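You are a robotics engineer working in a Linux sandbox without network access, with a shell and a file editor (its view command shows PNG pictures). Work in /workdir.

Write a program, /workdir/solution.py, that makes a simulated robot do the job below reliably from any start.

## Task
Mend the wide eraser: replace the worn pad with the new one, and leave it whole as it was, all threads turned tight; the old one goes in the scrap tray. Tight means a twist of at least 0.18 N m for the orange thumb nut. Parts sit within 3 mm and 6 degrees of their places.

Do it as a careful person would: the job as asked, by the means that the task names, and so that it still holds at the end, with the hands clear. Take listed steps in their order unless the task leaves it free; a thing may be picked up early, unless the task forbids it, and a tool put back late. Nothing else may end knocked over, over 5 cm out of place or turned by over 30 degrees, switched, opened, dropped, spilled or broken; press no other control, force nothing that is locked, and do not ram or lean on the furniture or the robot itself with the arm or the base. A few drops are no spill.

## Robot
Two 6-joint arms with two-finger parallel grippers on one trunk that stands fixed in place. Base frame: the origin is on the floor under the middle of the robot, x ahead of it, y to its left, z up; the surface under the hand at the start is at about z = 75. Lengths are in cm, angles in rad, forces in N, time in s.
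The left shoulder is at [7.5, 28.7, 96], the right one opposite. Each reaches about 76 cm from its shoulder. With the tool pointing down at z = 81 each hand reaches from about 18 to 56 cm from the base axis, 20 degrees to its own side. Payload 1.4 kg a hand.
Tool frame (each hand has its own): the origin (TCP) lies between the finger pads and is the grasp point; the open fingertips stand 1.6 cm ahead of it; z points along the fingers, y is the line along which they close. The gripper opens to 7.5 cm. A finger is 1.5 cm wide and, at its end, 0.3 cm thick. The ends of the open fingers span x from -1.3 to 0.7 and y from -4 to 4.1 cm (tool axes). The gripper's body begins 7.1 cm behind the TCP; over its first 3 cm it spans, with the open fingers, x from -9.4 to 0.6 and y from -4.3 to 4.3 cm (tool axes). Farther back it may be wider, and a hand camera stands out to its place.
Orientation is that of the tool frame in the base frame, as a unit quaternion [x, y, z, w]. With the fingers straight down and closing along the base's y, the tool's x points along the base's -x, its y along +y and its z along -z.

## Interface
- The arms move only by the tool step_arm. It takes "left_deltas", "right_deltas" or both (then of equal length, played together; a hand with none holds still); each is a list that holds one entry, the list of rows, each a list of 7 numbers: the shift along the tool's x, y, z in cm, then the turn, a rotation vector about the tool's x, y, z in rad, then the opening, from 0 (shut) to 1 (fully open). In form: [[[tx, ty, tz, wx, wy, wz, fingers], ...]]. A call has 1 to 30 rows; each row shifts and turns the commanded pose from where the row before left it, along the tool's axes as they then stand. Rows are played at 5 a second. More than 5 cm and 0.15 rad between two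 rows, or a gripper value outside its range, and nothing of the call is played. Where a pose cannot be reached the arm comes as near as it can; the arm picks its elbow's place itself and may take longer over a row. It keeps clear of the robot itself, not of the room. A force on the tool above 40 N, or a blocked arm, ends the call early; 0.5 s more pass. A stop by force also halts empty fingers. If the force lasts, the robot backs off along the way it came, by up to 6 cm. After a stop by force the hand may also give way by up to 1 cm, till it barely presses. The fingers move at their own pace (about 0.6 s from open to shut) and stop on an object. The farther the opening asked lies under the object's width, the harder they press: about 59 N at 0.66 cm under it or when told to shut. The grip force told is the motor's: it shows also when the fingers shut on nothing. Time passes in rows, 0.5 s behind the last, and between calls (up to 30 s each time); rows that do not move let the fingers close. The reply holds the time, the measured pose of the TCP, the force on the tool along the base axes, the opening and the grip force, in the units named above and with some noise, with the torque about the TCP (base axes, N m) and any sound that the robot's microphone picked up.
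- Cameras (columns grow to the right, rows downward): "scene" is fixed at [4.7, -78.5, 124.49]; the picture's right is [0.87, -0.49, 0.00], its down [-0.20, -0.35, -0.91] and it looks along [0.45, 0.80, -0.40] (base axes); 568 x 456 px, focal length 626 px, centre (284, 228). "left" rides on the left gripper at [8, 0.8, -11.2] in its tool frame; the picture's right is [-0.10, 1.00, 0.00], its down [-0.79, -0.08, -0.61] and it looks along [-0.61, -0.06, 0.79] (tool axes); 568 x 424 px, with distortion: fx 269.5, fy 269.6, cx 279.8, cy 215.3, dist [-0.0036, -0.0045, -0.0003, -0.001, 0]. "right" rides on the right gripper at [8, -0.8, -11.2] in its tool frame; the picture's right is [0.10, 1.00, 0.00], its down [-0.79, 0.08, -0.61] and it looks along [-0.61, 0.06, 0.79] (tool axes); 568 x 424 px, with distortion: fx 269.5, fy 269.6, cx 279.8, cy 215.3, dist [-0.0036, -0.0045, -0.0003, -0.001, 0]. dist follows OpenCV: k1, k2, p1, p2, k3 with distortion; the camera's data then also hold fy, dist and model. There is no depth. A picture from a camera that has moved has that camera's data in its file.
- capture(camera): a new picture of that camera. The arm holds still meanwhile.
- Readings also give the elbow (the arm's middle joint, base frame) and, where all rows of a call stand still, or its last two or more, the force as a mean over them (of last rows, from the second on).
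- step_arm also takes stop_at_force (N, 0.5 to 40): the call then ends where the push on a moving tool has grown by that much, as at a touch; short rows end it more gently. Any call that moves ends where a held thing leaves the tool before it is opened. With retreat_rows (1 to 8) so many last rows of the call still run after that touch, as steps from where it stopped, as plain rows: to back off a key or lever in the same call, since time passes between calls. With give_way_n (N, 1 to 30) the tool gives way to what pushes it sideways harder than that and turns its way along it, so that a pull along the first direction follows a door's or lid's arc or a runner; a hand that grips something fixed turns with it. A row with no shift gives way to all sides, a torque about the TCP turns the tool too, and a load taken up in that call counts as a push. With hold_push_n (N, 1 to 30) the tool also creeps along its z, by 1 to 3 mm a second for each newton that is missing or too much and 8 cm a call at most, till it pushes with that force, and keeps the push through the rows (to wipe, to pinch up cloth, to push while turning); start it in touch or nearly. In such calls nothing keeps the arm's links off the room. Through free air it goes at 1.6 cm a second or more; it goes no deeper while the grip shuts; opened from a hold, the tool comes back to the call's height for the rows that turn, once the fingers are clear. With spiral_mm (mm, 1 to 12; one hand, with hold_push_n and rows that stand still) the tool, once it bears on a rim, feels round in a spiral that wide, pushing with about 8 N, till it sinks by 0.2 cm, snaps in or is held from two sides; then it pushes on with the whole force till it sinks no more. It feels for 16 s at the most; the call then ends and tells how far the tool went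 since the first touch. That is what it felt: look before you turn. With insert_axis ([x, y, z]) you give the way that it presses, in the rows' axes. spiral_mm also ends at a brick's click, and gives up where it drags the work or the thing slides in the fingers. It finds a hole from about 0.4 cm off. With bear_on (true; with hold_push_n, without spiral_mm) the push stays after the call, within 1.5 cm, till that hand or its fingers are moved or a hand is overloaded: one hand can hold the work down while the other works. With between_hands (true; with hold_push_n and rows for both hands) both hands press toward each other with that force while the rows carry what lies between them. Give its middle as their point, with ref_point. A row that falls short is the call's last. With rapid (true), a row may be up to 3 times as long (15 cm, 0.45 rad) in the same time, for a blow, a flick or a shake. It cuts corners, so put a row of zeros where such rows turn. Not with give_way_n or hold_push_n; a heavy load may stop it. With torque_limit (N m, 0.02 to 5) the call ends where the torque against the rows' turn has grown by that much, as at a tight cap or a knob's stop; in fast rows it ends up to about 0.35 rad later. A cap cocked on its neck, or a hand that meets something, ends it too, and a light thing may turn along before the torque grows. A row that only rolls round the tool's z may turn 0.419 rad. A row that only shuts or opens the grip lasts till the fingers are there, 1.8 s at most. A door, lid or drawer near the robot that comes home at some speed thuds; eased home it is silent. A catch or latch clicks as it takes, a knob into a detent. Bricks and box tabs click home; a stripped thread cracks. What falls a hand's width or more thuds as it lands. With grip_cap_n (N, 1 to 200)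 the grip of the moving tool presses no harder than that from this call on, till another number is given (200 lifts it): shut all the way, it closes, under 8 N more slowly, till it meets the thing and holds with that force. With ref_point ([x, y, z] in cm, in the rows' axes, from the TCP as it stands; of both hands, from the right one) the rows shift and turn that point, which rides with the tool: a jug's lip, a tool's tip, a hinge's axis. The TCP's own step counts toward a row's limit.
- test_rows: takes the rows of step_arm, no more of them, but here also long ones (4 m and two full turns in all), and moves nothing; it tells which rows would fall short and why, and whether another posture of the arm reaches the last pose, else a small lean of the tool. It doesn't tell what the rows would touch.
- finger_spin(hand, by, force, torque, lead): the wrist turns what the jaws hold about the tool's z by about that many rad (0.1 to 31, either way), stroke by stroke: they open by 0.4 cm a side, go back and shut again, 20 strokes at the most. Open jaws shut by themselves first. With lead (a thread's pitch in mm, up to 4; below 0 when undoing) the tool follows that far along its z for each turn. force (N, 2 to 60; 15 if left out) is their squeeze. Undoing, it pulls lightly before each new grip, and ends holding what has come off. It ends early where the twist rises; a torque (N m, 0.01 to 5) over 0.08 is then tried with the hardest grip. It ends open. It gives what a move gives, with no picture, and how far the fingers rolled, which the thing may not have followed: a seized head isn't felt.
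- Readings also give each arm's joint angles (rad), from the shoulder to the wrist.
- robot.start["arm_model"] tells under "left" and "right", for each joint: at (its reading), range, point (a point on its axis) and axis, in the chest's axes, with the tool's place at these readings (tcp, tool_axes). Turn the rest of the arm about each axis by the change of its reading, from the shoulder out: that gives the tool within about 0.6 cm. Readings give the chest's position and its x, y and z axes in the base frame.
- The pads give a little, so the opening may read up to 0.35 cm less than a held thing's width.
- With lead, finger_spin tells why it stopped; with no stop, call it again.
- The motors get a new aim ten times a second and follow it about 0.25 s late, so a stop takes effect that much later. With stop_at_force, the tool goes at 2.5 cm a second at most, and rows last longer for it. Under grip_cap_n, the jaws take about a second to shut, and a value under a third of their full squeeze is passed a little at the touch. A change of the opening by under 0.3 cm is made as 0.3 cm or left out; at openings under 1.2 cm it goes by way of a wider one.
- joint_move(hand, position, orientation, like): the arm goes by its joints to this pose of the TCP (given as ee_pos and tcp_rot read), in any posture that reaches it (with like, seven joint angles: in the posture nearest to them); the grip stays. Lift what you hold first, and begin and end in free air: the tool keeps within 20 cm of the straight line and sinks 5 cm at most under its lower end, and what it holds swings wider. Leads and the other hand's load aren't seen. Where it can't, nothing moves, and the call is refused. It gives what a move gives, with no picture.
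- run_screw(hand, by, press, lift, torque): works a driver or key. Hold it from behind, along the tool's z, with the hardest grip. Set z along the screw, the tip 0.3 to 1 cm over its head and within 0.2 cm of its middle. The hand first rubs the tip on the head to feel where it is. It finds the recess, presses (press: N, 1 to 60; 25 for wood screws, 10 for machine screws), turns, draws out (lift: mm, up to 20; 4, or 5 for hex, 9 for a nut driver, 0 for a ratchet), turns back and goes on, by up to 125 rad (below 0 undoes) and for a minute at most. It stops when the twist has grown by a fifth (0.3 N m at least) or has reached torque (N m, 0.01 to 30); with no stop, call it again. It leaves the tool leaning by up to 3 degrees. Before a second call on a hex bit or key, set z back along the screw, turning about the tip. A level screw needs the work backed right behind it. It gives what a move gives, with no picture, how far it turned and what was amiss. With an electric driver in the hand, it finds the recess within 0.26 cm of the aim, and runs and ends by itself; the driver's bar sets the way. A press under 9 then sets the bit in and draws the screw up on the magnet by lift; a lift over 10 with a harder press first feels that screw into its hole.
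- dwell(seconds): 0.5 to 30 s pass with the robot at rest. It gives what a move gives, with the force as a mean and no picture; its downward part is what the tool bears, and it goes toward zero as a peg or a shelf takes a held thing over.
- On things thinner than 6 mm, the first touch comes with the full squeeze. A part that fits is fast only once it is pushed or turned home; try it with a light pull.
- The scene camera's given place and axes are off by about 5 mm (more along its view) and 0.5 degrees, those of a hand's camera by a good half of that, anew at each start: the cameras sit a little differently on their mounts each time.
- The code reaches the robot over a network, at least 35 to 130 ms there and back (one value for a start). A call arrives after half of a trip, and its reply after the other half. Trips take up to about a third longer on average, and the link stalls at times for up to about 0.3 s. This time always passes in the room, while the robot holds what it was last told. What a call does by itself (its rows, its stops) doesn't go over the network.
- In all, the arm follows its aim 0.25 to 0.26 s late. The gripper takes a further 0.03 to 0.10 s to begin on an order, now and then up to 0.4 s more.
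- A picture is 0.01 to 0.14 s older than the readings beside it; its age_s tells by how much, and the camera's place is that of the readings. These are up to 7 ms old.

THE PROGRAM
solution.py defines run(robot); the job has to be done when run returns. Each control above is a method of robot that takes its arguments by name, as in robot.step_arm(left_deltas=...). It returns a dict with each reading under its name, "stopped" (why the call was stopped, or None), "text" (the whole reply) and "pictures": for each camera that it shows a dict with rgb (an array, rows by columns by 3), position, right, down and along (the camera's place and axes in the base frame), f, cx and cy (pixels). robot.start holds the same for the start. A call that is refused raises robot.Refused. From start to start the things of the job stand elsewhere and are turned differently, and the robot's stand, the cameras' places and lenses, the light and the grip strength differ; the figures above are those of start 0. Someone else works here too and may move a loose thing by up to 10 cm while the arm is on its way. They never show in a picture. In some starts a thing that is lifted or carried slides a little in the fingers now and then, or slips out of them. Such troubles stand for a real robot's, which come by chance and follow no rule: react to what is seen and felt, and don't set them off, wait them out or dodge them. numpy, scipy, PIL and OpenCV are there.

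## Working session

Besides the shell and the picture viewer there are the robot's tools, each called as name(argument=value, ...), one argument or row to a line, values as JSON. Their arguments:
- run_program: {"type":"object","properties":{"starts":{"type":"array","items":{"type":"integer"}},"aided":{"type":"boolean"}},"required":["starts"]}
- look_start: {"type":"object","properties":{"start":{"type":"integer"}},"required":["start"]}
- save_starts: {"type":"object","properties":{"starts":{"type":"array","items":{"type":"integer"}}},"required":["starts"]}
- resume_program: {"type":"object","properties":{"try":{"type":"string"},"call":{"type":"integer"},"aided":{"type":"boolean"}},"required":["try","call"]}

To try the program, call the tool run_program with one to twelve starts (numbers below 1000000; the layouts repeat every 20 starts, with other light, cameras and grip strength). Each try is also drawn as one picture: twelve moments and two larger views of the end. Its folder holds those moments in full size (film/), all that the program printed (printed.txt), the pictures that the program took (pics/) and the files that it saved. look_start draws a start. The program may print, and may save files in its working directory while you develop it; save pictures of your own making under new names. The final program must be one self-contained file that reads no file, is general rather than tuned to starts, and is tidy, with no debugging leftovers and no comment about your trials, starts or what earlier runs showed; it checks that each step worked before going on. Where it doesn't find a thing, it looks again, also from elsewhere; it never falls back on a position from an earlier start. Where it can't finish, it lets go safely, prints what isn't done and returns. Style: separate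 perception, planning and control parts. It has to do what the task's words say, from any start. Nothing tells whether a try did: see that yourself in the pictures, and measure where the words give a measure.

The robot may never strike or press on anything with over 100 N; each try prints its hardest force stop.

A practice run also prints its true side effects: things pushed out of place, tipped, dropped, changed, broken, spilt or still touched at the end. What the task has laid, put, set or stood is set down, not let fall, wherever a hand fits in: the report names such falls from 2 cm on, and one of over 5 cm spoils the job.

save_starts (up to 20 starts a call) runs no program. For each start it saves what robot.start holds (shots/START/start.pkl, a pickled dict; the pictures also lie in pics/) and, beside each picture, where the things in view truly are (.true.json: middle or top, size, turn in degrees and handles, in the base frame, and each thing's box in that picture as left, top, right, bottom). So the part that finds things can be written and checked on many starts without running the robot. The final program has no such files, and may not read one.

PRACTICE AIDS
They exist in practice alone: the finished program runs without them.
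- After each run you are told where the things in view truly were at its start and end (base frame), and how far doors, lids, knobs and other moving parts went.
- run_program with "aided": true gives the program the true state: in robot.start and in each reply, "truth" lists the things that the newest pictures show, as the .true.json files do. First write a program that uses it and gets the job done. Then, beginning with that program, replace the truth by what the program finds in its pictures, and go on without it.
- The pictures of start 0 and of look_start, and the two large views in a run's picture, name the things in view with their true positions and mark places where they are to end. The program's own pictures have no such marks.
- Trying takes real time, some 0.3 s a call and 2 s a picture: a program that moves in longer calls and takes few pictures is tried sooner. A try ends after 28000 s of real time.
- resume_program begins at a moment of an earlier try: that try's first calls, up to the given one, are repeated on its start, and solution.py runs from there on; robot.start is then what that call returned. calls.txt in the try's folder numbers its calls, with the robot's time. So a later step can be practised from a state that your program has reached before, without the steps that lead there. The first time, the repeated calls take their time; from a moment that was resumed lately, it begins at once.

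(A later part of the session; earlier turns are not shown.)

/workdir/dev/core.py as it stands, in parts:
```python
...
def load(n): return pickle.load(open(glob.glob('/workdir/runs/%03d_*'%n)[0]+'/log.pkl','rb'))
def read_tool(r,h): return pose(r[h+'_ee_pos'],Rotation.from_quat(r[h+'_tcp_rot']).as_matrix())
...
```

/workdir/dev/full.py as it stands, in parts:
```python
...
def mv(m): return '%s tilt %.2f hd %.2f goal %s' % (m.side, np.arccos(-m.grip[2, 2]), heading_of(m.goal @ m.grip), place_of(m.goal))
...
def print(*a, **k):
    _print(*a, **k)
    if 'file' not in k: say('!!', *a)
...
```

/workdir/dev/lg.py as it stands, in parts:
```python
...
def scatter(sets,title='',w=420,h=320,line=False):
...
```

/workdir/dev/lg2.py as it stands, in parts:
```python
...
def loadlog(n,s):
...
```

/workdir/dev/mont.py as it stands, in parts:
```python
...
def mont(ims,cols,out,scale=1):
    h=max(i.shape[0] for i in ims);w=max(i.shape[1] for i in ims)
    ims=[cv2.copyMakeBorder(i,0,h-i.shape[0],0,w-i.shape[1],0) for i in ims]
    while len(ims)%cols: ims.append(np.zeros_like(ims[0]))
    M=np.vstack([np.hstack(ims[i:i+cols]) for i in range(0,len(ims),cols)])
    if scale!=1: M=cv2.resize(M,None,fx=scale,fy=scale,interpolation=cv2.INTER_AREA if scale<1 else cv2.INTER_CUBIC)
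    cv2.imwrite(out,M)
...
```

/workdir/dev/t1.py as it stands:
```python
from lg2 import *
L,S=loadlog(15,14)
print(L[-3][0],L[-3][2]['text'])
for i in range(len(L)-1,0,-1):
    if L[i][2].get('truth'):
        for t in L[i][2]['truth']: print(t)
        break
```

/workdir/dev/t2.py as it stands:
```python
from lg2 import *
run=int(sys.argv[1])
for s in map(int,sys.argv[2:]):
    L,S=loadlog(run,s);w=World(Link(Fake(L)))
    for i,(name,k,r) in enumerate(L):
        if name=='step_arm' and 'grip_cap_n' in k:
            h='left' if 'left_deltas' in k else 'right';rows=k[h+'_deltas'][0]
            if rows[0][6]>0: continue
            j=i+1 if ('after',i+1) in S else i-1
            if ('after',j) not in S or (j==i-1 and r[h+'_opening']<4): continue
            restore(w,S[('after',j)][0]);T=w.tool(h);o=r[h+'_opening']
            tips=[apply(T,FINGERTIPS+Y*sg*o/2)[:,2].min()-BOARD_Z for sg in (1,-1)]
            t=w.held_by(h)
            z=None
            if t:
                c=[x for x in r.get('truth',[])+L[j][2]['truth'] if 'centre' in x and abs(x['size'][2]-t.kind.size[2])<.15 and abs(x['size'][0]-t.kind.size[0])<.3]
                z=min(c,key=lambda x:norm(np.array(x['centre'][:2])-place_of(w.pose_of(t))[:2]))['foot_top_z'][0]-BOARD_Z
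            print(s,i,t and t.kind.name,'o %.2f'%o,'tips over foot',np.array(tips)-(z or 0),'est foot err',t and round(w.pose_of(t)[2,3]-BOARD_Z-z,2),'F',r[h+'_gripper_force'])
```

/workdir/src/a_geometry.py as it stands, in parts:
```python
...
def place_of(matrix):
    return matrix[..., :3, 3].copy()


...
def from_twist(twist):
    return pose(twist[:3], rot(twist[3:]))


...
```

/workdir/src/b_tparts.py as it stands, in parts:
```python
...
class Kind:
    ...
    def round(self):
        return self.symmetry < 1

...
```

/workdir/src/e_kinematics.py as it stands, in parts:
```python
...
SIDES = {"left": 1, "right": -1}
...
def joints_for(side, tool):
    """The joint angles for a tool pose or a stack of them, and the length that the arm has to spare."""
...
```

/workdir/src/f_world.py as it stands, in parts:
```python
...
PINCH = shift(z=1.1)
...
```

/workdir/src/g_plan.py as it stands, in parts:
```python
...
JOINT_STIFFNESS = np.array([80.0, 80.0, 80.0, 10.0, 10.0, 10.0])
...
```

```bash
cd /workdir/runs; f(){ cut -c1-200 | sed 's/ cpu.*//; s/look //'; }; sed -n '/put on the frame/,$p' 019_start1/log.txt | f | head -40; echo; sed -n '/put on the frame/,/put on the first washer/p' 019_start2/log.txt | f | head -50
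```

```text
== #271 t460 put on the frame
 pick frame right tilt 0.00 hd 1.34 goal [ 29.63 -11.08  78.5 ]
  #275 t464 right True E 29.65 -11.08 76.8 true ([29.9, -11.3], -103.0) 0.45/379 0.46/381
   follow frame True 0.45/379 0.46/381 0.81/332 | board est [ 37.59 -10.97] rel [ 1.92 -7.71  0.  ] yaw 0.2 tilt 0.0 true [37.9, -11.2] yaw -103.0 tilt 0 z 0.0 rel [ 1.9  -7.77]
  #277 t468 right True E 29.65 -11.08 76.9 true ([29.9, -11.3], -103.0) 0.44/225 0.45/226
   follow frame True 0.44/225 0.45/226 0.75/280 | board est [ 37.56 -10.97] rel [ 1.9  -7.67  0.  ] yaw -0.1 tilt 0.0 true [37.9, -11.2] yaw -103.0 tilt 0 z 0.0 rel [ 1.9  -7.77]
  #279 t470 right True E 29.66 -11.08 76.9 true ([29.9, -11.3], -103.0) 0.44/240 0.45/239
     held right est [ 37.53 -10.92] rel [ 1.93 -7.63 -0.08] yaw -0.1 tilt 0.1 true [37.8, -11.2] yaw -103.0 tilt 0 z 0.0 rel [ 1.87 -7.68]
   #280 crept miss [-0.16 -0.05 -0.52] F [2.4, 1.8, -2.6]
  #281 t473 right True E 29.69 -11.08 77.1 true ([29.9, -11.3], -103.0) 0.44/267 0.44/267
     held right est [ 37.35 -10.97] rel [ 1.82 -7.44  0.86] yaw -0.3 tilt 0.4 true [37.6, -11.3] yaw -103.0 tilt 1 z 0.9 rel [ 1.73 -7.5 ]
 picked o 5.25 right est [ 37.35 -10.97] rel [ 1.82 -7.44  0.86] yaw -0.3 tilt 0.4 true [37.6, -11.3] yaw -103.0 tilt 1 z 0.9 rel [ 1.73 -7.5 ]
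  #283 t478 right True E 29.66 -11.08 77.1 true ([29.9, -11.3], -103.0) 0.45/227 0.47/219
     held right est [ 29.65 -10.95] rel [0.12 0.04 6.72] yaw 0.0 tilt 0.6 true [29.9, -11.3] yaw -103.0 tilt 1 z 6.7 rel [-0.  0.]
  #285 t481 right False E 29.66 -11.08 77.1 true ([29.9, -11.3], -103.0) 0.40/183 0.41/180 0.42/153 0.34/174 0.47/108
     held right est [ 29.6  -11.08] rel [-0.01  0.06  6.32] yaw 0.0 tilt 0.0 true [29.8, -11.4] yaw -102.0 tilt 0 z 6.3 rel [-0.12  0.07]
!! While trying to put on the frame: the eraser is not where it was.
 find eraser
  #288 t487 right False E 29.66 -11.08 77.1 true ([29.9, -11.3], -103.0) 0.59/312 0.59/312 0.51/216 0.30/323 0.39/342
     held right est [ 29.13 -11.56] rel [-0.59  0.41  9.88] yaw -38.3 tilt 0.5 true [29.3, -11.8] yaw -141.0 tilt 0 z 9.9 rel [-0.62  0.47]
  #291 t493 right False E 29.66 -11.08 77.1 true ([29.9, -11.3], -103.0) 0.57/311 0.42/259 0.39/246 0.45/239 0.39/246
     held right est [ 29.55 -11.85] rel [-0.77 -0.07 10.  ] yaw 7.3 tilt 0.4 true [29.7, -12.1] yaw -95.0 tilt 0 z 10.0 rel [-0.82  0.01]
  #294 t499 right False E 29.66 -11.08 77.1 true ([29.9, -11.3], -103.0) 0.15/568 0.12/578 0.17/563 0.55/270 0.54/311
     held right est [32.32 -9.22] rel [ 2.41 -2.17 17.33] yaw -38.5 tilt 0.4 true [32.4, -9.5] yaw -141.0 tilt 0 z 17.3 rel [ 2.32 -2.03]
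  #297 t505 right False E 29.66 -11.08 77.1 true ([29.9, -11.3], -103.0) 0.53/617 0.26/602 0.53/617 0.28/587 0.53/617
     held right est [31.49 -6.63] rel [ 4.74 -0.79 17.4 ] yaw -84.1 tilt 0.7 true [31.6, -6.9] yaw 173.0 tilt 1 z 17.3 rel [ 4.67 -0.67]
  #299 step_arm: the right upper arm leant on something, up to 5 N
  #300 t513 right True E 29.33 -11.29 76.7 true ([29.9, -11.3], -103.0) 0.65/462 0.65/461 0.65/462 0.34/469 0.65/462
     held right est [ 19.63 -26.08] rel [-16.62   6.03  17.73] yaw -63.7 tilt 6.3 true [20.0, -26.3] yaw -167.0 tilt 14 z 14.5 rel [-16.84   6.27]
  #303 step_arm: right hand out of reach, approached as far as the arm can: row 2 (row 2: the arm would meet the robot's body; short by 1.1 cm and 0.0 rad)
  #304 step_arm: right hand out of reach, approached as far as the arm can: row 1 (row 1: the arm would meet the robot's body; short by 1.5 cm and 0.0 rad)
!! While trying to put on the frame: the right hand cannot reach where it should.
  #305 test_rows: right hand would fall short: row 5 (row 5: the arm would meet the robot's body; short by 0.7 cm and 0.0 rad; no clear posture reaches the last pose from here; it does with the tool t
  #306 test_rows: right hand would fall short: row 5 (row 5: the arm would meet the robot's body; short by 0.7 cm and 0.0 rad; no clear posture reaches the last pose from here; it does with the tool t
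  #307 test_rows: right hand would fall short: row 5 (row 5: the arm would meet the robot's body; short by 0.7 cm and 0.0 rad; no clear posture reaches the last pose from here; it does with the tool t
  #308 test_rows: right hand would fall short: row 5 (row 5: the arm would meet the robot's body; short by 0.7 cm and 0.0 rad; no clear posture reaches the last pose from here; it does with the tool t
!! While trying to put on the frame: no hand can bring the frame to its place.
  #309 test_rows: right hand would fall short: row 5 (row 5: the arm would meet the robot's body; short by 0.7 cm and 0.0 rad; no clear posture reaches the last pose from here; it does with the tool t
  #310 test_rows: right hand would fall short: row 5 (row 5: the arm would meet the robot's body; short by 0.7 cm and 0.0 rad; no clear posture reaches the last pose from here; it does with the tool t
  #311 test_rows: right hand would fall short: row 5 (row 5: the arm would meet the robot's body; short by 0.7 cm and 0.0 rad; no clear posture reaches the last pose from here; it does with the tool t

== #315 t510 put on the frame
 pick frame left tilt 0.00 hd 1.41 goal [50.6  14.68 78.5 ]
  #319 t513 left True E 50.61 14.67 -99.1 true ([50.0, 14.8], -99.0) 0.71/192
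   follow frame True 0.71/192 0.78/341 | board est [44.83 30.62] rel [-14.85  -8.22   0.  ] yaw -0.1 tilt 0.0 true [44.3, 30.8] yaw -100.0 tilt 0 z 0.0 rel [-14.91  -8.13]
  #321 t516 left True E 50.61 14.66 -99.1 true ([50.0, 14.8], -99.0) 0.74/138
   follow frame True 0.74/138 0.67/272 | board est [44.81 30.63] rel [-14.86  -8.26   0.  ] yaw -0.2 tilt 0.0 true [44.3, 30.8] yaw -100.0 tilt 0 z 0.0 rel [-14.91  -8.13]
  #323 t518 left True E 50.62 14.64 -99.2 true ([50.0, 14.8], -99.0) 0.74/138
   follow frame True 0.74/138 0.66/273 | board est [44.82 30.63] rel [-14.86  -8.27   0.  ] yaw -0.2 tilt 0.0 true [44.3, 30.8] yaw -100.0 tilt 0 z 0.0 rel [-14.91  -8.13]
  #325 t520 left True E 50.62 14.58 -99.2 true ([50.0, 14.8], -99.0) 0.74/136
   follow frame True 0.74/136 0.67/273 | board est [44.82 30.56] rel [-14.84  -8.27   0.  ] yaw -0.3 tilt 0.0 true [44.3, 30.8] yaw -100.0 tilt 0 z 0.0 rel [-14.91  -8.13]
  #327 t521 left True E 50.61 14.62 -99.2 true ([50.0, 14.8], -99.0) 0.75/136
     held left est [44.89 30.55] rel [-14.81  -8.18   0.12] yaw -0.0 tilt 0.4 true [44.4, 30.8] yaw -100.0 tilt 0 z 0.0 rel [-14.93  -8.03]
   #328 crept miss [-0.39  0.13 -0.72] F [1.4, -0.2, -2.7]
  #329 t524 left True E 50.64 14.65 -99.2 true ([50.0, 14.8], -99.0) 0.74/136
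     held left est [44.47 30.69] rel [-14.84  -8.66   0.91] yaw -0.0 tilt 1.2 true [44.0, 30.9] yaw -100.0 tilt 1 z 0.7 rel [-14.96  -8.44]
 picked o 5.24 left est [44.47 30.69] rel [-14.84  -8.66   0.91] yaw -0.0 tilt 1.2 true [44.0, 30.9] yaw -100.0 tilt 1 z 0.7 rel [-14.96  -8.44]
  #331 t530 left True E 50.63 14.64 -99.2 true ([50.0, 14.8], -99.0) 0.55/184 0.55/182
     held left est [50.43 14.89] rel [-0.22 -0.24  6.08] yaw -0.1 tilt 1.4 true [49.7, 15.0] yaw -100.0 tilt 1 z 6.0 rel [-0.15 -0.33]
  #333 t532 left True E 50.63 14.63 -99.1 true ([50.0, 14.8], -99.0) 0.51/179 0.54/186
     held left est [50.43 14.62] rel [ 0.03 -0.19  6.14] yaw -0.1 tilt 0.7 true [49.8, 14.9] yaw -100.0 tilt 0 z 6.2 rel [-0.07 -0.21]
  #335 t534 left True E 50.62 14.59 -99.1 true ([50.0, 14.8], -99.0) 0.46/195 0.46/195
     held left est [50.48 14.57] rel [ 0.04 -0.14  6.14] yaw -0.2 tilt 0.2 true [49.8, 14.8] yaw -100.0 tilt 1 z 6.1 rel [ 0.03 -0.2 ]
  #337 t537 left False E 50.62 14.59 -99.1 true ([50.0, 14.8], -99.0) 0.42/214 0.42/213 0.33/158 0.41/221 0.30/156
     held left est [50.6  14.62] rel [-0.03 -0.03  6.4 ] yaw 0.1 tilt 0.3 true [49.9, 14.8] yaw -100.0 tilt 1 z 6.3 rel [ 0.02 -0.1 ]
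!! While trying to put on the frame: the eraser is not where it was.
 find eraser
  #340 t543 left True E 50.65 14.56 -99.4 true ([50.0, 14.8], -99.0) 0.71/287 0.71/286 0.41/277 0.47/306 0.48/307
     held left est [50.1  14.54] rel [ 0.11 -0.54  9.41] yaw -31.1 tilt 0.9 true [49.4, 14.8] yaw -131.0 tilt 1 z 9.3 rel [ 0.09 -0.59]
  #344 t548 left True E 50.61 14.61 -99.0 true ([50.0, 14.8], -99.0) 0.51/263 0.50/268
     held left est [50.51 14.5 ] rel [ 0.13 -0.08  6.93] yaw -0.6 tilt 0.4 true [49.9, 14.7] yaw -100.0 tilt 0 z 6.9 rel [ 0.11 -0.08]
  #346 t551 left True E 50.64 14.63 -98.9 true ([50.0, 14.8], -99.0) 0.49/212 0.49/216
     held left est [50.65 14.6 ] rel [0.03 0.02 6.57] yaw 0.0 tilt 0.2 true [50.0, 14.7] yaw -99.0 tilt 1 z 6.5 rel [0.1  0.02]
  #348 t554 left True E 50.63 14.62 -98.9 true ([50.0, 14.8], -99.0) 0.45/211 0.47/215
     held left est [50.63 14.64] rel [-0.02 -0.01  6.41] yaw -0.1 tilt 0.2 true [49.9, 14.8] yaw -99.0 tilt 1 z 6.3 rel [ 0.02 -0.1 ]
  #350 t556 left True E 50.61 14.57 -99.0 true ([50.0, 14.8], -99.0) 0.53/214 0.56/212
     held left est [50.67 14.58] rel [-0.02  0.06  6.61] yaw -0.0 tilt 0.2 true [50.0, 14.8] yaw -99.0 tilt 1 z 6.5 rel [0. 0.]
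  #352 t559 left True E 50.59 14.54 -99.0 true ([50.0, 14.8], -99.0) 0.54/206 0.54/212
     held left est [50.64 14.54] rel [-0.01  0.06  6.34] yaw 0.1 tilt 0.1 true [50.0, 14.8] yaw -99.0 tilt 1 z 6.2 rel [0. 0.]
  #354 t562 left True E 50.59 14.57 -98.9 true ([50.0, 14.8], -99.0) 0.44/205 0.45/206
     held left est [50.62 14.63] rel [-0.07  0.02  6.11] yaw 0.1 tilt 0.2 true [50.0, 14.8] yaw -99.0 tilt 1 z 6.1 rel [0. 0.]
   #355 crept miss [ 0.05 -0.03  0.37] F [-0.3, 0.1, -1.2]
   #356 crept miss [ 0.02 -0.07  0.47] F [-1.2, 0.9, -1.4]
  #357 t568 left True E 50.57 14.48 -98.9 true ([50.0, 14.8], -99.0) 0.75/140
     held left est [50.63 14.49] rel [-0.02  0.05  2.61] yaw 0.2 tilt 0.4 true [50.0, 14.8] yaw -99.0 tilt 1 z 2.5 rel [0. 0.]
 inserted
  #360 t571 left True E 50.58 14.48 -99.0 true ([50.0, 14.8], -99.0) 0.69/366
   offset frame 0.83/177 [-0.03  0.05 -0.2  -0.01  0.01  0.  ] true [50.0, 14.8] yaw -99.0 tilt 0 z 2.6 rel [0. 0.]
== #360 t571 put on the first washer
```

```bash
cd /workdir/dev; sed -i "s/if 'centre' in x and abs/if 'centre' in x and 'size' in x and abs/" t2.py; ./py t2.py 19 0 1 2 3 10 16 | sort -k3,3 -s | grep -v " None o 2\."; cat ev.py; ./py ev.py 1.5 19,1,275 19,1,285 19,10,293 19,2,337
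```

```text
10 296 None o 5.92 tips over foot [2.23 2.25] est foot err None F 55.1
0 218 frame o 5.25 tips over foot [0.11 0.11] est foot err -0.06 F 59.3
0 297 frame o 5.25 tips over foot [0.08 0.05] est foot err -0.0 F 58.6
1 211 frame o 5.25 tips over foot [0.03 0.03] est foot err -0.08 F 54.0
1 278 frame o 5.25 tips over foot [0.09 0.09] est foot err -0.08 F 53.8
2 217 frame o 5.24 tips over foot [0.15 0.18] est foot err -0.1 F 55.9
2 326 frame o 5.24 tips over foot [0.22 0.24] est foot err 0.12 F 55.7
3 210 frame o 5.24 tips over foot [0.11 0.13] est foot err -0.07 F 51.2
3 292 frame o 5.24 tips over foot [0.05 0.05] est foot err -0.03 F 51.2
10 308 frame o 5.43 tips over foot [-0.1 -0.1] est foot err -0.04 F 55.1
16 240 frame o 5.24 tips over foot [0.13 0.13] est foot err -0.13 F 59.0
16 312 frame o 5.24 tips over foot [0.06 0.06] est foot err -0.08 F 59.6
0 263 new pad o 3.75 tips over foot [1.09 1.09] est foot err 0.03 F 13.6
1 250 new pad o 3.77 tips over foot [0.95 0.94] est foot err 0.07 F 11.0
2 252 new pad o 3.77 tips over foot [1.01 1.  ] est foot err 0.03 F 10.6
3 255 new pad o 3.76 tips over foot [1.01 1.02] est foot err 0.05 F 11.0
16 275 new pad o 3.76 tips over foot [1.05 1.05] est foot err -0.02 F 12.0
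0 84 nut o 2.50 tips over foot [0.06 0.06] est foot err -0.01 F 21.9
0 160 nut o 2.48 tips over foot [0.25 0.25] est foot err -0.06 F 21.8
1 80 nut o 2.45 tips over foot [0.4 0.4] est foot err -0.02 F 21.1
1 159 nut o 2.48 tips over foot [0.34 0.33] est foot err -0.08 F 21.0
2 78 nut o 2.50 tips over foot [0.26 0.27] est foot err -0.0 F 21.6
2 165 nut o 2.50 tips over foot [0.5 0.5] est foot err 0.02 F 21.8
2 425 nut o 2.50 tips over foot [0.34 0.34] est foot err -0.04 F 22.3
2 556 nut o 2.50 tips over foot [0.47 0.48] est foot err -0.06 F 21.0
3 77 nut o 2.47 tips over foot [0.42 0.43] est foot err -0.01 F 24.2
3 153 nut o 2.48 tips over foot [0.46 0.45] est foot err -0.01 F 23.4
3 417 nut o 2.48 tips over foot [0.67 0.66] est foot err -0.02 F 24.3
3 542 nut o 2.48 tips over foot [0.32 0.32] est foot err -0.06 F 23.0
10 82 nut o 2.50 tips over foot [0.31 0.31] est foot err -0.06 F 21.7
10 236 nut o 2.50 tips over foot [0.3 0.3] est foot err 0.0 F 21.5
16 109 nut o 2.44 tips over foot [0.46 0.46] est foot err -0.06 F 21.5
16 188 nut o 2.49 tips over foot [0.44 0.44] est foot err 0.01 F 22.3
16 484 nut o 2.49 tips over foot [0.34 0.34] est foot err -0.03 F 21.6
16 606 nut o 2.44 tips over foot [0.41 0.39] est foot err -0.07 F 21.7
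0 178 washer o 2.08 tips over foot [0.11 0.11] est foot err -0.07 F 17.1
0 197 washer o 2.10 tips over foot [0.12 0.12] est foot err -0.05 F 15.8
1 175 washer o 2.08 tips over foot [0.21 0.2 ] est foot err -0.01 F 16.0
1 193 washer o 2.12 tips over foot [0.04 0.04] est foot err -0.02 F 15.9
2 183 washer o 2.11 tips over foot [0.1 0.1] est foot err -0.04 F 16.1
2 201 washer o 2.11 tips over foot [0.21 0.21] est foot err -0.04 F 16.7
2 371 washer o 2.11 tips over foot [0.14 0.13] est foot err -0.02 F 16.0
2 401 washer o 2.11 tips over foot [0.13 0.13] est foot err -0.01 F 15.9
3 171 washer o 2.11 tips over foot [0.09 0.09] est foot err -0.05 F 18.7
3 188 washer o 2.05 tips over foot [0.29 0.29] est foot err 0.04 F 19.3
3 336 washer o 2.11 tips over foot [0.14 0.14] est foot err 0.03 F 18.8
3 385 washer o 2.11 tips over foot [0.08 0.07] est foot err -0.07 F 19.0
10 256 washer o 2.07 tips over foot [0.11 0.11] est foot err -0.04 F 17.2
10 276 washer o 2.11 tips over foot [0.05 0.06] est foot err -0.01 F 16.1
16 204 washer o 2.07 tips over foot [0.16 0.15] est foot err 0.02 F 17.2
16 224 washer o 2.11 tips over foot [0.26 0.25] est foot err 0.01 F 16.2
16 344 washer o 2.07 tips over foot [0.27 0.26] est foot err 0.03 F 17.2
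16 452 washer o 2.07 tips over foot [0.14 0.15] est foot err -0.04 F 17.2
0 242 worn pad o 3.75 tips over foot [1.12 1.12] est foot err 0.07 F 13.1
1 229 worn pad o 3.77 tips over foot [1.1  1.11] est foot err 0.0 F 12.1
2 234 worn pad o 3.76 tips over foot [1.08 1.08] est foot err -0.03 F 12.2
3 234 worn pad o 3.76 tips over foot [1.1 1.1] est foot err 0.03 F 10.2
16 256 worn pad o 3.76 tips over foot [1.13 1.1 ] est foot err -0.0 F 13.6
from lg2 import *
ims=[]
for a in sys.argv[2:]:
    n,s,i=map(int,a.split(','));L,S=loadlog(n,s);w=World(Link(Fake(L)))
    restore(w,S[('before',i)][0]);cam,P=picture(L,i)
    for t in w.things:
        if t.holder in SIDES and t.doubt is None: t.doubt=carried(IN_JAWS,inv(PINCH)@t.placed)
    w.study(cam,P);pe=inv(w.camera())@w.eraser;items=[(visible_outline(w.view,w.eraser_solids(),pe,w.hiding(BODY)),pe)]
    for t in w.things:
        if t.holder in ('board',cam): pl=inv(w.camera())@w.pose_of(t);items.append((visible_outline(w.view,t.kind.solids(),pl,w.hiding(t)),pl))
    ims.append(lab(draw(w.view,items,float(sys.argv[1]),crop=(0,0,568,320)),a))
mont(ims,1 if float(sys.argv[1])>2 else 2,'/workdir/v/a.png')
```

View /workdir/v/a.png

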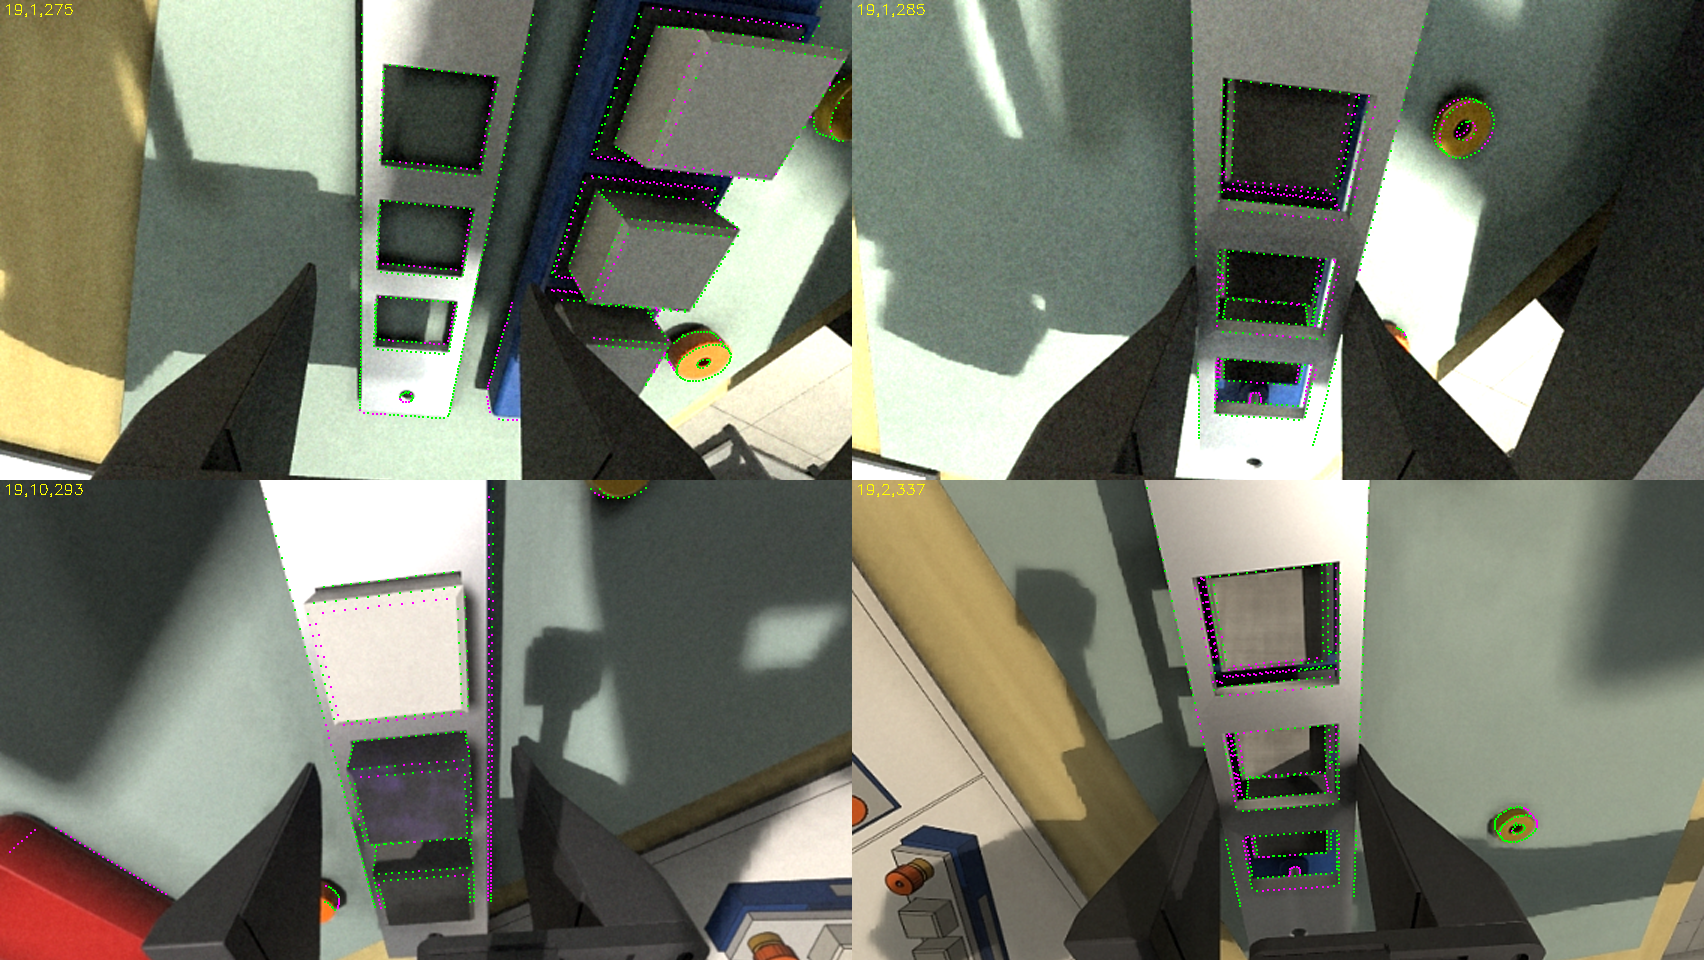

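```bash
cd /workdir/dev; cat > t3.py <<'E'
from lg2 import *
def moves(L):
    prev=L[0][2]
    for i,(name,k,r) in enumerate(L):
        if name=='step_arm':
            h='left' if 'left_deltas' in k else 'right';rows=np.array(k[h+'_deltas'][0]);T0=read_tool(prev,h);T=T0.copy()
            for w in rows: T=T@from_twist(w[:6])
            yield i,h,k,rows,T0,T,read_tool(r,h),prev,r
        if 'left_ee_pos' in r and name!='test_rows': prev=r
if __name__=='__main__':
    L,S=loadlog(int(sys.argv[1]),int(sys.argv[2]))
    for i,h,k,rows,T0,T,T1,p,r in moves(L):
        if int(sys.argv[3])<=i<=int(sys.argv[4]):
            q0,q,q1=(joints_for(h,x)[0] for x in (T0,T,T1))
            print(i,len(rows),'cmd',place_of(T@PINCH)-place_of(T0@PINCH),'err',place_of(T1@PINCH)-place_of(T@PINCH),'dq',((q-q0)*1000).round().astype(int),'eq',((q1-q)*1000).round().astype(int),'F',r[h+'_wrist_force'])
E
./py t3.py 19 10 286 310; echo;  ./py t3.py 19 2 316 357
```

```text
288 10 cmd [  5.04 -10.3    2.69] err [0.31 0.09 0.41] dq [ 172  310 -659  352    0  168] eq [ -5  -1 -16   9   1   1] F [-3.8, 2.0, -0.3]
290 10 cmd [-0.29 -0.05 -4.54] err [ 0.01 -0.08  0.23] dq [   4   36  118 -152   -1    1] eq [ 2 -7  4 -2  2  5] F [0.1, -0.8, 0.1]
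292 5 cmd [ 0.06  0.02 -0.21] err [ 0.05  0.04 -0.26] dq [ -1  11 -11   5  -1  -3] eq [-2 11 -9  3 -2 -3] F [-4.1, 2.0, 0.5]
294 5 cmd [-0.03  0.07  0.1 ] err [-0.28 -0.05 -0.34] dq [-1 -7 10 -5  1  2] eq [ 3  5  6 -2 -2  1] F [0.6, -1.3, 0.3]
296 1 cmd [0. 0. 0.] err [-0.02  0.01 -0.01] dq [0 0 0 0 0 0] eq [ 0  1 -2  2 -1  0] F [0.8, -1.0, -1.3]
297 1 cmd [0. 0. 0.] err [ 0.   -0.01  0.  ] dq [0 0 0 0 0 0] eq [0 0 0 0 0 0] F [-0.1, 0.0, -0.1]
300 9 cmd [ 0.28 -0.08  4.87] err [0.01 0.09 0.07] dq [  -1  -48 -109  148    3    2] eq [-2 -6  8 -5  1 -1] F [-2.4, 1.4, -0.3]
302 10 cmd [-0.06  0.07 -4.46] err [ 0.38 -0.2   0.44] dq [   0   41  105 -146    1   -1] eq [  1   4 -26  13   2  -4] F [3.0, -1.2, -0.7]
304 5 cmd [-0.35 -0.05 -0.38] err [-0.15  0.19 -0.45] dq [  3   0  17 -10  -1   7] eq [-3  4 11 -9  0  2] F [-1.4, 0.4, -0.1]
306 5 cmd [ 0.11 -0.09  0.3 ] err [-0.1   0.08 -0.11] dq [ 1 -4 -6  4  0 -3] eq [ 0  0  4 -1  2  2] F [0.0, -1.1, 0.1]
308 1 cmd [0. 0. 0.] err [ 0.01 -0.03  0.01] dq [0 0 0 0 0 0] eq [ 0 -2  3 -3 -1 -2] F [2.3, -0.4, 0.7]
310 15 cmd [ 0.   -0.01  4.32] err [ 0.06  0.06 -0.85] dq [  0 -46 -89 135   0  -1] eq [-2 22 -5 -7  0 -1] F [-0.9, 0.3, -4.0]

318 10 cmd [-7.03  9.99 -4.03] err [ 0.11 -0.07  0.12] dq [-249 -315  724 -403   -7  189] eq [ 1 -3  1 -3 -2 -2] F [0.9, -0.9, -0.5]
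320 10 cmd [-0.02  0.13 -4.6 ] err [0.09 0.09 0.05] dq [  -2   95   46 -135    4    1] eq [-2  1 -4  2  0  2] F [0.9, 0.9, 0.7]
322 5 cmd [-0.1  -0.03 -0.1 ] err [ 0.06 -0.02  0.11] dq [ 2  3 -1  2  3 -1] eq [ 0 -3  1 -1 -1  0] F [0.9, 0.1, 0.2]
324 5 cmd [-0.06 -0.01 -0.08] err [ 0.   -0.1   0.07] dq [ 1  3 -3  3  3  0] eq [ 1 -1  0  2 -3  1] F [-1.7, 0.4, 2.6]
326 1 cmd [0. 0. 0.] err [ 0.03  0.1  -0.  ] dq [0 0 0 0 0 0] eq [-1  0 -1  0  3  3] F [-0.9, -0.2, 0.6]
328 7 cmd [0.05 0.06 1.56] err [-0.46  0.08 -0.77] dq [ -1 -33 -15  47   1   4] eq [ 0 18  4 -2  8 -4] F [1.4, -0.2, -2.7]
330 24 cmd [  5.75 -15.85   5.23] err [0.05 0.17 0.19] dq [ 363  165 -525  363  -15  363] eq [-2 -5  1  2  5 -1] F [4.1, -0.7, -1.1]
332 5 cmd [ 0.15 -0.2   0.2 ] err [-0.15 -0.08 -0.17] dq [  0 -15  21 -25 -10   1] eq [4 2 3 1 5 3] F [1.2, -0.5, -1.8]
334 5 cmd [0.16 0.   0.21] err [-0.12 -0.08 -0.22] dq [-3 -4  0 -4 -6 -2] eq [ 2 -1 11 -9 -1 -1] F [-1.9, 1.5, -2.6]
336 5 cmd [0.12 0.01 0.17] err [0.   0.05 0.09] dq [-1 -1 -5  3  0  3] eq [-3  1 -4  6 -5 -1] F [0.3, -0.2, -2.1]
339 13 cmd [-0.69 -0.19  3.02] err [0.22 0.04 0.04] dq [  20   67 -243  176   13 -530] eq [-1 -1 -1 -7  3 -2] F [1.2, 0.9, -1.1]
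343 14 cmd [ 0.62  0.15 -2.45] err [-0.21 -0.08 -0.08] dq [ -18  -70  226 -153  -11  525] eq [ 3  4 -3  9  1  0] F [0.6, 0.4, -2.4]
345 5 cmd [ 0.05  0.09 -0.55] err [0.1  0.01 0.22] dq [ -2   0  23 -27  -1   7] eq [-1 -5  1 -2 -2  1] F [2.1, -0.9, -1.3]
347 5 cmd [ 0.01  0.03 -0.08] err [-0.04  0.01 -0.08] dq [-1  3 -2  1  0  0] eq [ 0 -3  8 -7  0 -2] F [1.2, -0.2, -1.4]
349 5 cmd [ 0.   -0.02 -0.05] err [ 0.03 -0.07  0.24] dq [ 0  3 -3  2  0  1] eq [ 1 -3 -5  6  0  0] F [-2.1, 0.3, -1.6]
351 5 cmd [-0.06 -0.02 -0.23] err [ 0.02 -0.03 -0.04] dq [ 0  3  5 -5 -1  0] eq [ 0  0  1 -3 -1  2] F [-0.7, -0.6, -2.2]
353 5 cmd [-0.04 -0.01  0.01] err [ 0.03  0.13 -0.24] dq [ 1 -1  2  0  0 -1] eq [-3  7 -3  0  1 -1] F [-1.0, 0.7, -2.1]
355 8 cmd [-0.02 -0.05 -1.45] err [ 0.05 -0.05  0.41] dq [  1  14  35 -51   0   0] eq [ 1 -5 -8 11 -1  3] F [-0.3, 0.1, -1.2]
356 12 cmd [ 0.   -0.   -2.56] err [-0.03 -0.04  0.1 ] dq [  0  35  42 -77   0   0] eq [ 1 -8 11 -8  1  1] F [-1.2, 0.9, -1.4]
```

```bash
cd /workdir/dev; cat > t4.py <<'E'
from t3 import *
def table(run,s):
    L,S=loadlog(run,s);aim={h:read_tool(L[0][2],h) for h in SIDES};out=[]
    for i,h,k,rows,T0,T,T1,p,r in moves(L):
        path=[]
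        for w in rows: aim[h]=aim[h]@from_twist(w[:6]);path.append(joints_for(h,aim[h])[0])
        q1=joints_for(h,T1)[0];tau=jac(h,q1).T@np.r_[r[h+'_wrist_force'],r[h+'_torque']]
        qr=np.delete(r[h+'_joint angles'],2)
        out.append(dict(i=i,h=h,n=len(rows),rapid='rapid' in k,grip='grip_cap_n' in k,path=np.array(path),q0=joints_for(h,T0)[0],q=q1,qr=qr,tau=tau,aim=aim[h].copy(),T=T1,o=r[h+'_opening'],gf=r[h+'_gripper_force'],note=r['stopped'] or 'out of reach' in r['text']))
    return out
if __name__=='__main__':
    D={s:table(19,s) for s in (0,1,2,3,9,10,14,16)};pickle.dump(D,open('/tmp/mv.pkl','wb'))
    for e in D[10]:
        if e['i']<30 or 265<e['i']<311: print(e['i'],e['h'][0],e['n'],'aim-q',((e['path'][-1]-e['q'])*1000).round().astype(int),'tau/K',(-e['tau']/JOINT_STIFFNESS*1000).round().astype(int),'pos',place_of(e['aim'])-place_of(e['T']),e['note'])
E
./py t4.py
```

```text
4 r 15 aim-q [ 3 -4 -4  4  2  3] tau/K [  0  -2  -8 -35  -1   5] pos [-0.    0.03  0.18] False
6 l 13 aim-q [ 0  3 -3  0  3  5] tau/K [  2   0   3  15 -11   8] pos [ 0.05  0.05 -0.02] False
8 l 10 aim-q [ -4  -4 -10   7  -2  -7] tau/K [-2  0  0 -5  6 -1] pos [0.01 0.08 0.31] False
10 r 16 aim-q [ 3  6 -9  7  0  0] tau/K [  0  -2  -2 -10  -2   4] pos [-0.05  0.12 -0.01] False
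12 r 16 aim-q [ 1 -2 -2  1  1  1] tau/K [-1 -2  0 18  6 -1] pos [0.01 0.01 0.09] False
15 l 14 aim-q [ 0  2 -5  5  5  2] tau/K [-1  2  4 19  7 -5] pos [0.04 0.07 0.02] False
17 l 17 aim-q [-2  1  1 -1 -3 -5] tau/K [ 0  2  5 29 -2  1] pos [-0.    0.06 -0.07] False
19 l 17 aim-q [-4 -2 -2  6 -2 -7] tau/K [-1  2  4 14  2  2] pos [0.03 0.14 0.12] False
23 l 12 aim-q [-2 -5  5 -5  0  1] tau/K [ 0  0  7 42 -4 12] pos [0.03 0.08 0.07] False
25 l 8 aim-q [-3  3  1  1  0 -1] tau/K [  4   2  -1 -19 -20  -6] pos [-0.05  0.16 -0.13] False
27 l 5 aim-q [-5 -2  3  0  1 -4] tau/K [ -6   0  -3 -18  15  -2] pos [ 0.02  0.2  -0.  ] False
29 l 1 aim-q [-4 -2  3  0  1 -3] tau/K [ 0  0 -2 -6  1 -5] pos [ 0.01  0.18 -0.  ] False
268 l 11 aim-q [ -8 -10   3   7   1  -7] tau/K [ -1  -5  -8 -35   3  -4] pos [-0.01  0.36  0.27] False
270 l 10 aim-q [-9 -6  0  6  0 -7] tau/K [-3  2  6 33 10 -3] pos [0.09 0.34 0.21] False
272 l 5 aim-q [-6 -3  2  1 -1 -3] tau/K [ -3   3  -2 -28  12   2] pos [0.05 0.21 0.07] False
274 l 5 aim-q [-5 -1 -3  8  1 -5] tau/K [ 1  1  3 21 -4  2] pos [0.04 0.24 0.12] False
276 l 1 aim-q [-5 -3 -4  9  2 -5] tau/K [ 1  3  1 -7 -5  2] pos [0.06 0.21 0.21] False
278 l 12 aim-q [ -6 -13   1   7   1  -5] tau/K [ 0 -2  3 28 -2 -2] pos [0.06 0.25 0.41] False
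280 l 16 aim-q [-10  -3  -1   7   0  -5] tau/K [ 0 -1  8 63 -1  3] pos [0.06 0.41 0.16] False
282 l 7 aim-q [-9  5  1  3  2 -9] tau/K [-2  9  4 -8  4 -1] pos [-0.08  0.44 -0.18] False
283 l 1 aim-q [-10   5   1   3   2  -9] tau/K [  3   3  -2 -25 -16   5] pos [-0.07  0.45 -0.18] False
284 l 4 aim-q [-8 -6 -9 10  1 -2] tau/K [  2  -7  -9 -29 -12   3] pos [0.24 0.27 0.4 ] False
288 l 10 aim-q [-3 -1  2  2  1 -4] tau/K [   1   -8  -15 -102   -3    1] pos [-0.01  0.21  0.01] False
290 l 10 aim-q [-5  6  0  3 -1 -8] tau/K [-3  1  2 10  9 -6] pos [-0.03  0.3  -0.21] False
292 l 5 aim-q [-3 -5  8  1  1 -5] tau/K [   0   -6  -16 -111    3    0] pos [-0.09  0.26  0.04] False
294 l 5 aim-q [ -6 -10   2   3   3  -6] tau/K [-5  4  5 27 17 -4] pos [0.19 0.32 0.38] False
296 l 1 aim-q [ -6 -11   4   0   4  -5] tau/K [-3 -5  1 33  6 -4] pos [0.21 0.31 0.39] False
297 l 1 aim-q [ -6 -11   4   0   4  -6] tau/K [ 0 -1 -1 -3 -2  1] pos [0.21 0.32 0.39] False
300 l 9 aim-q [-4 -5 -4  5  3 -5] tau/K [  1  -6 -11 -68  -5   4] pos [0.16 0.22 0.32] False
302 l 10 aim-q [-6 -9 23 -9  2 -1] tau/K [ 1  2 10 77 -6  3] pos [-0.19  0.43 -0.12] False
304 l 5 aim-q [ -3 -14  12   0   2  -3] tau/K [ -2  -3  -6 -34   1  -1] pos [-0.05  0.24  0.33] False
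306 l 5 aim-q [ -3 -14   8   1   0  -5] tau/K [-5  2  2 12 19 -5] pos [0.04 0.16 0.43] False
308 l 1 aim-q [ -4 -12   5   4   1  -3] tau/K [ 4  8 10 48 -3 -1] pos [0.03 0.19 0.42] False
310 l 15 aim-q [ -2 -33   7  12   1  -2] tau/K [ -1 -22 -14  -6   4   0] pos [-0.05  0.14  1.27] False
```

```bash
cd /workdir/dev; cat > t5.py <<'E'
from lg2 import *
D=pickle.load(open('/tmp/mv.pkl','rb'));ims=[]
for j in range(6):
    sets=[]
    for s,T in D.items():
        P=[]
        for a,b in zip(T,T[1:]):
            if b['n']==5 and a['h']==b['h'] and a['n']>=5 and not a['grip'] and b['i']==a['i']+2 and not (b['gf']>30 and b['o']<3) and abs(b['path'][0,1]-b['path'][1,1]-.018)<.002:
                P.append((1000*(b['path'][-1,j]-a['path'][-1,j]),1000*(b['q'][j]-a['q'][j])))
        P=np.array(P);P=P[np.abs(P).max(1)<30];sets.append(P)
        c=np.polyfit(*P.T,1);print(j,s,len(P),c,'res %.1f'%np.std(P[:,1]-np.polyval(c,P[:,0])),end=' | ')
    print();ims.append(scatter(sets,'j%d'%j))
mont(ims,3,'/workdir/v/a.png')
E
./py t5.py
```

```text
0 0 19 [1.11 0.1 ] res 1.4 | 0 1 15 [ 0.96 -0.1 ] res 2.2 | 0 2 66 [ 0.89 -0.04] res 1.7 | 0 3 58 [0.91 0.  ] res 1.5 | 0 9 5 [ 1.3  -0.95] res 1.2 | 0 10 39 [ 0.89 -0.38] res 1.9 | 0 14 13 [ 0.86 -0.31] res 1.9 | 0 16 40 [0.98 0.18] res 1.8 | 
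1 0 19 [1.22 2.32] res 3.8 | 1 1 15 [0.8  0.34] res 2.2 | 1 2 66 [0.7  0.38] res 4.2 | 1 3 58 [0.78 0.73] res 2.8 | 1 9 5 [ 0.94 -0.26] res 3.4 | 1 10 37 [0.88 0.67] res 10.0 | 1 14 13 [0.57 1.  ] res 2.7 | 1 16 39 [ 1.   -0.19] res 2.7 | 
2 0 16 [ 1.35 -3.57] res 7.1 | 2 1 15 [0.96 0.28] res 4.1 | 2 2 63 [ 1.01 -0.5 ] res 6.6 | 2 3 58 [ 1.01 -0.26] res 4.9 | 2 9 5 [1.03 0.11] res 3.4 | 2 10 26 [0.8  2.23] res 11.2 | 2 14 13 [ 0.89 -0.22] res 2.3 | 2 16 40 [ 0.99 -0.08] res 3.3 | 
3 0 19 [1.53 1.17] res 4.4 | 3 1 15 [ 0.97 -0.77] res 3.5 | 3 2 62 [1.01 0.55] res 5.3 | 3 3 58 [0.98 0.56] res 4.5 | 3 9 5 [ 0.92 -0.83] res 3.3 | 3 10 32 [ 0.93 -3.63] res 9.7 | 3 14 13 [ 1.78 -0.53] res 2.8 | 3 16 39 [ 0.92 -0.18] res 3.6 | 
4 0 19 [1.87 0.77] res 1.7 | 4 1 15 [ 1.28 -0.3 ] res 1.6 | 4 2 65 [ 0.75 -0.18] res 2.0 | 4 3 58 [1.12 0.52] res 2.1 | 4 9 5 [ 2.05 -1.06] res 1.0 | 4 10 39 [ 1.46 -0.19] res 1.9 | 4 14 13 [2.58 0.81] res 2.1 | 4 16 40 [ 0.45 -0.22] res 2.4 | 
5 0 19 [1.26 0.14] res 1.8 | 5 1 15 [ 0.84 -0.19] res 3.2 | 5 2 66 [ 1.19 -0.33] res 2.0 | 5 3 58 [1.29 0.29] res 2.5 | 5 9 5 [ 1.11 -1.08] res 2.4 | 5 10 39 [ 0.98 -0.22] res 2.7 | 5 14 13 [1.19 1.84] res 2.7 | 5 16 40 [ 1.07 -0.34] res 2.9 | 
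```

View /workdir/v/a.png

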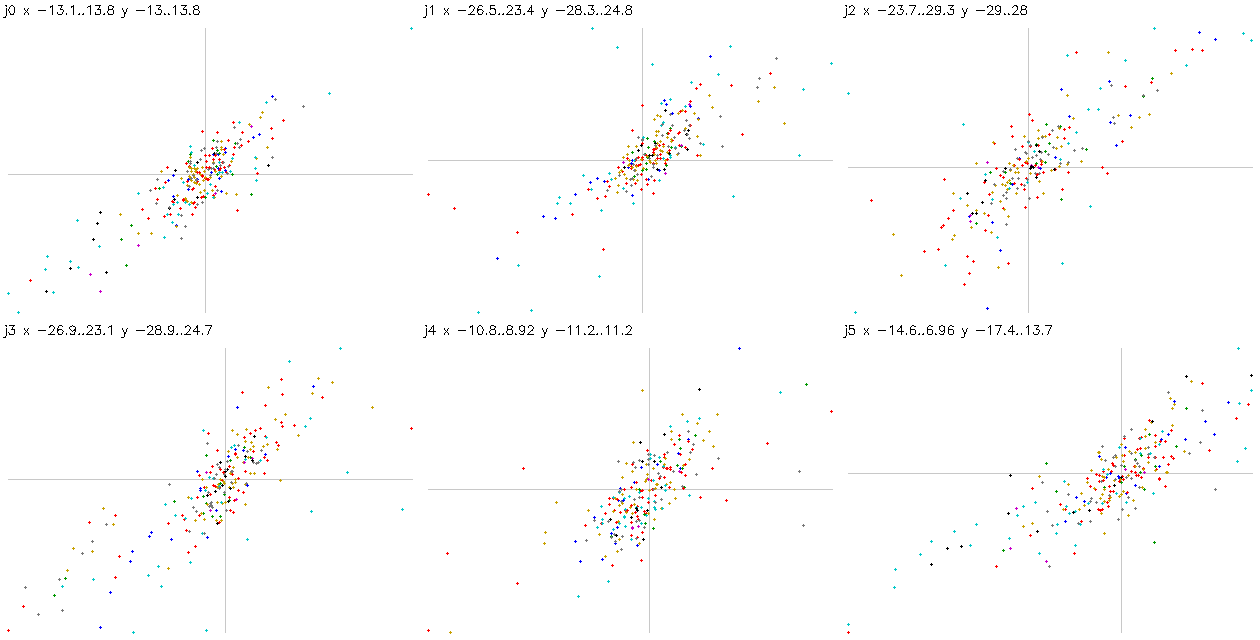

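```bash
cd /workdir/runs; f(){ cut -c1-170 | sed 's/ cpu.*//; s/look //'; }; head -22 019_start9/log.txt | f; sed -n '/undo the second nut/,$p' 019_start9/log.txt | f | head -12; echo; sed -n '/put on the first washer/,$p' 019_start16/log.txt | f | sed -n 11,24p; cd ../dev;  grep -n "False" ../runs/019_start16/log.txt | head -3 | f
```

```text
== #0 t0 find the eraser, the new pad and the tray
  #1 t0 left True E 49.93 -3.07 62.5 true ([47.2, -6.1], -128.0) 0.83/406 0.83/404 0.82/405 0.83/405 0.83/404
   follow scrap tray True 0.73/262 0.42/226 0.62/293 | board est [ 53.65 -31.95] rel [-23.89 -16.65   0.  ] yaw 29.5 tilt 0.0 true [45.7, -34.3] yaw -98.0 tilt 0 z 0.0 re
   follow new pad False 0.73/262 0.42/226 0.62/293 | nowhere
  #2 t0 right True E 48.24 -2.93 55.8 true ([47.2, -6.1], -128.0) 0.48/561 0.48/581
   follow new pad False 0.41/86 0.55/112 0.51/112 | nowhere
  #3 t0 scene True E 48.32 -4.30 53.0 true ([47.2, -6.1], -128.0) 0.78/798
   follow new pad False 0.52/28 0.43/122 0.55/111 | nowhere
 find new pad
  #7 t11 left True E 48.37 -4.88 52.8 true ([47.2, -6.1], -128.0) 0.82/697
   follow new pad True 0.44/128 0.28/128 0.20/107 | board est [62.5  21.45] rel [29.55  4.59  0.  ] yaw 41.4 tilt 0.0 true [61.8, 19.7] yaw -87.0 tilt 0 z 0.0 rel [29.32 
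 find scrap tray
  #11 t19 right False E 48.33 -4.88 52.9 true ([47.2, -6.1], -128.0) 0.00/0
   follow scrap tray True 0.79/182 0.45/169 0.53/180 | board est [ 45.35 -36.4 ] rel [-26.93 -16.64   0.  ] yaw 29.6 tilt 0.0 true [45.7, -34.3] yaw -98.0 tilt 0 z 0.0 re
== #11 t19 undo the first nut
 right 0.00 -1.46..2.44
  #16 t28 right True E 47.30 -7.77 53.0 true ([47.2, -6.1], -128.0) 0.26/705 0.26/705 0.26/692 0.26/696 0.21/685
!! While trying to undo the first nut: a thing lies elsewhere than was planned for.
 right 0.00 -1.52..2.38
  #20 t35 right True E 47.21 -7.76 52.9 true ([47.2, -6.1], -128.0) 0.73/641
  #22 t39 right True E 47.03 -7.70 52.8 true ([47.2, -6.1], -128.0) 0.84/387
  #24 t44 right True E 46.93 -7.62 52.6 true ([47.2, -6.1], -128.0) 0.74/570
== #97 t174 undo the second nut
 left 0.48 -1.56..0.34
  #102 t184 left False E 47.52 -7.78 58.0 true ([48.1, -6.4], -123.0) 0.25/322 0.25/323 0.09/588 0.12/538 0.07/665
!! While trying to undo the second nut: the eraser is not where it was.
 find eraser
  #106 t196 right True E 47.80 -7.95 58.1 true ([48.1, -6.4], -123.0) 0.35/557 0.35/557 0.27/459 0.40/621 0.78/563
 left 0.62 -1.66..0.44
  #111 t208 left False E 47.80 -7.95 58.1 true ([48.1, -6.4], -123.0) 0.23/320 0.20/314 0.09/618 0.10/558 0.10/672
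!! While trying to undo the second nut: the eraser is not where it was.
 find eraser
  #115 t220 right True E 47.83 -7.92 58.1 true ([48.1, -6.4], -123.0) 0.37/527 0.33/567 0.31/484 0.78/535 0.78/535
 left 0.62 -1.66..0.44

  #345 t524 left True E 27.37 19.55 -42.0 true ([27.3, 19.9], -42.0) 0.47/217 0.47/216
     held left est [20.02 38.55] rel [-18.17   9.22   0.03] yaw 29.3 tilt 0.4 true [19.9, 38.9] yaw -12.0 tilt 1 z 0.0 rel [-18.21   9.17]
   #346 crept miss [-0.31 -0.07 -0.36] F [0.5, 0.6, -1.0]
  #347 t526 left True E 27.34 19.53 -42.0 true ([27.3, 19.9], -42.0) 0.52/301 0.52/301
     held left est [19.71 38.48] rel [-18.36   8.96   1.19] yaw 29.2 tilt 0.3 true [19.6, 38.9] yaw -12.0 tilt 1 z 1.1 rel [-18.44   8.97]
 picked o 2.07 left est [19.71 38.48] rel [-18.36   8.96   1.19] yaw 29.2 tilt 0.3 true [19.6, 38.9] yaw -12.0 tilt 1 z 1.1 rel [-18.44   8.97]
  #349 t532 left False E 27.34 19.53 -42.0 true ([27.3, 19.9], -42.0) 0.40/117 0.41/115
     held left est [19.69 26.26] rel [-10.18  -0.13   6.71] yaw 0.1 tilt 0.4 true [19.6, 26.6] yaw -41.0 tilt 1 z 6.7 rel [-10.21  -0.17]
!! While trying to put on the first washer: the eraser is not where it was.
 find eraser
  #352 t536 left False E 27.34 19.53 -42.0 true ([27.3, 19.9], -42.0) 0.14/490 0.15/490 0.17/495 0.16/401 0.13/459
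     held left est [27.12 19.51] rel [-0.15 -0.16  9.04] yaw 0.2 tilt 19.7 true [26.8, 20.0] yaw -41.0 tilt 18 z 8.7 rel [-0.44 -0.26]
  #355 t542 left False E 27.34 19.53 -42.0 true ([27.3, 19.9], -42.0) 0.59/433 0.33/446 0.59/433 0.35/422 0.59/434
     held left est [27.04 19.29] rel [-0.07 -0.38  9.1 ] yaw 45.5 tilt 20.2 true [26.7, 19.6] yaw 4.0 tilt 18 z 8.7 rel [-0.25 -0.62]
8:  #7 t11 left False E 27.90 19.86 -39.3 true ([27.9, 20.2], -39.0) 0.00/0
139:  #229 t377 left False E 27.34 19.46 -42.4 true ([27.3, 19.9], -42.0) 0.34/143 0.35/145
171:  #261 t422 left False E 27.31 19.47 -42.1 true ([27.3, 19.9], -42.0) 0.00/0
```

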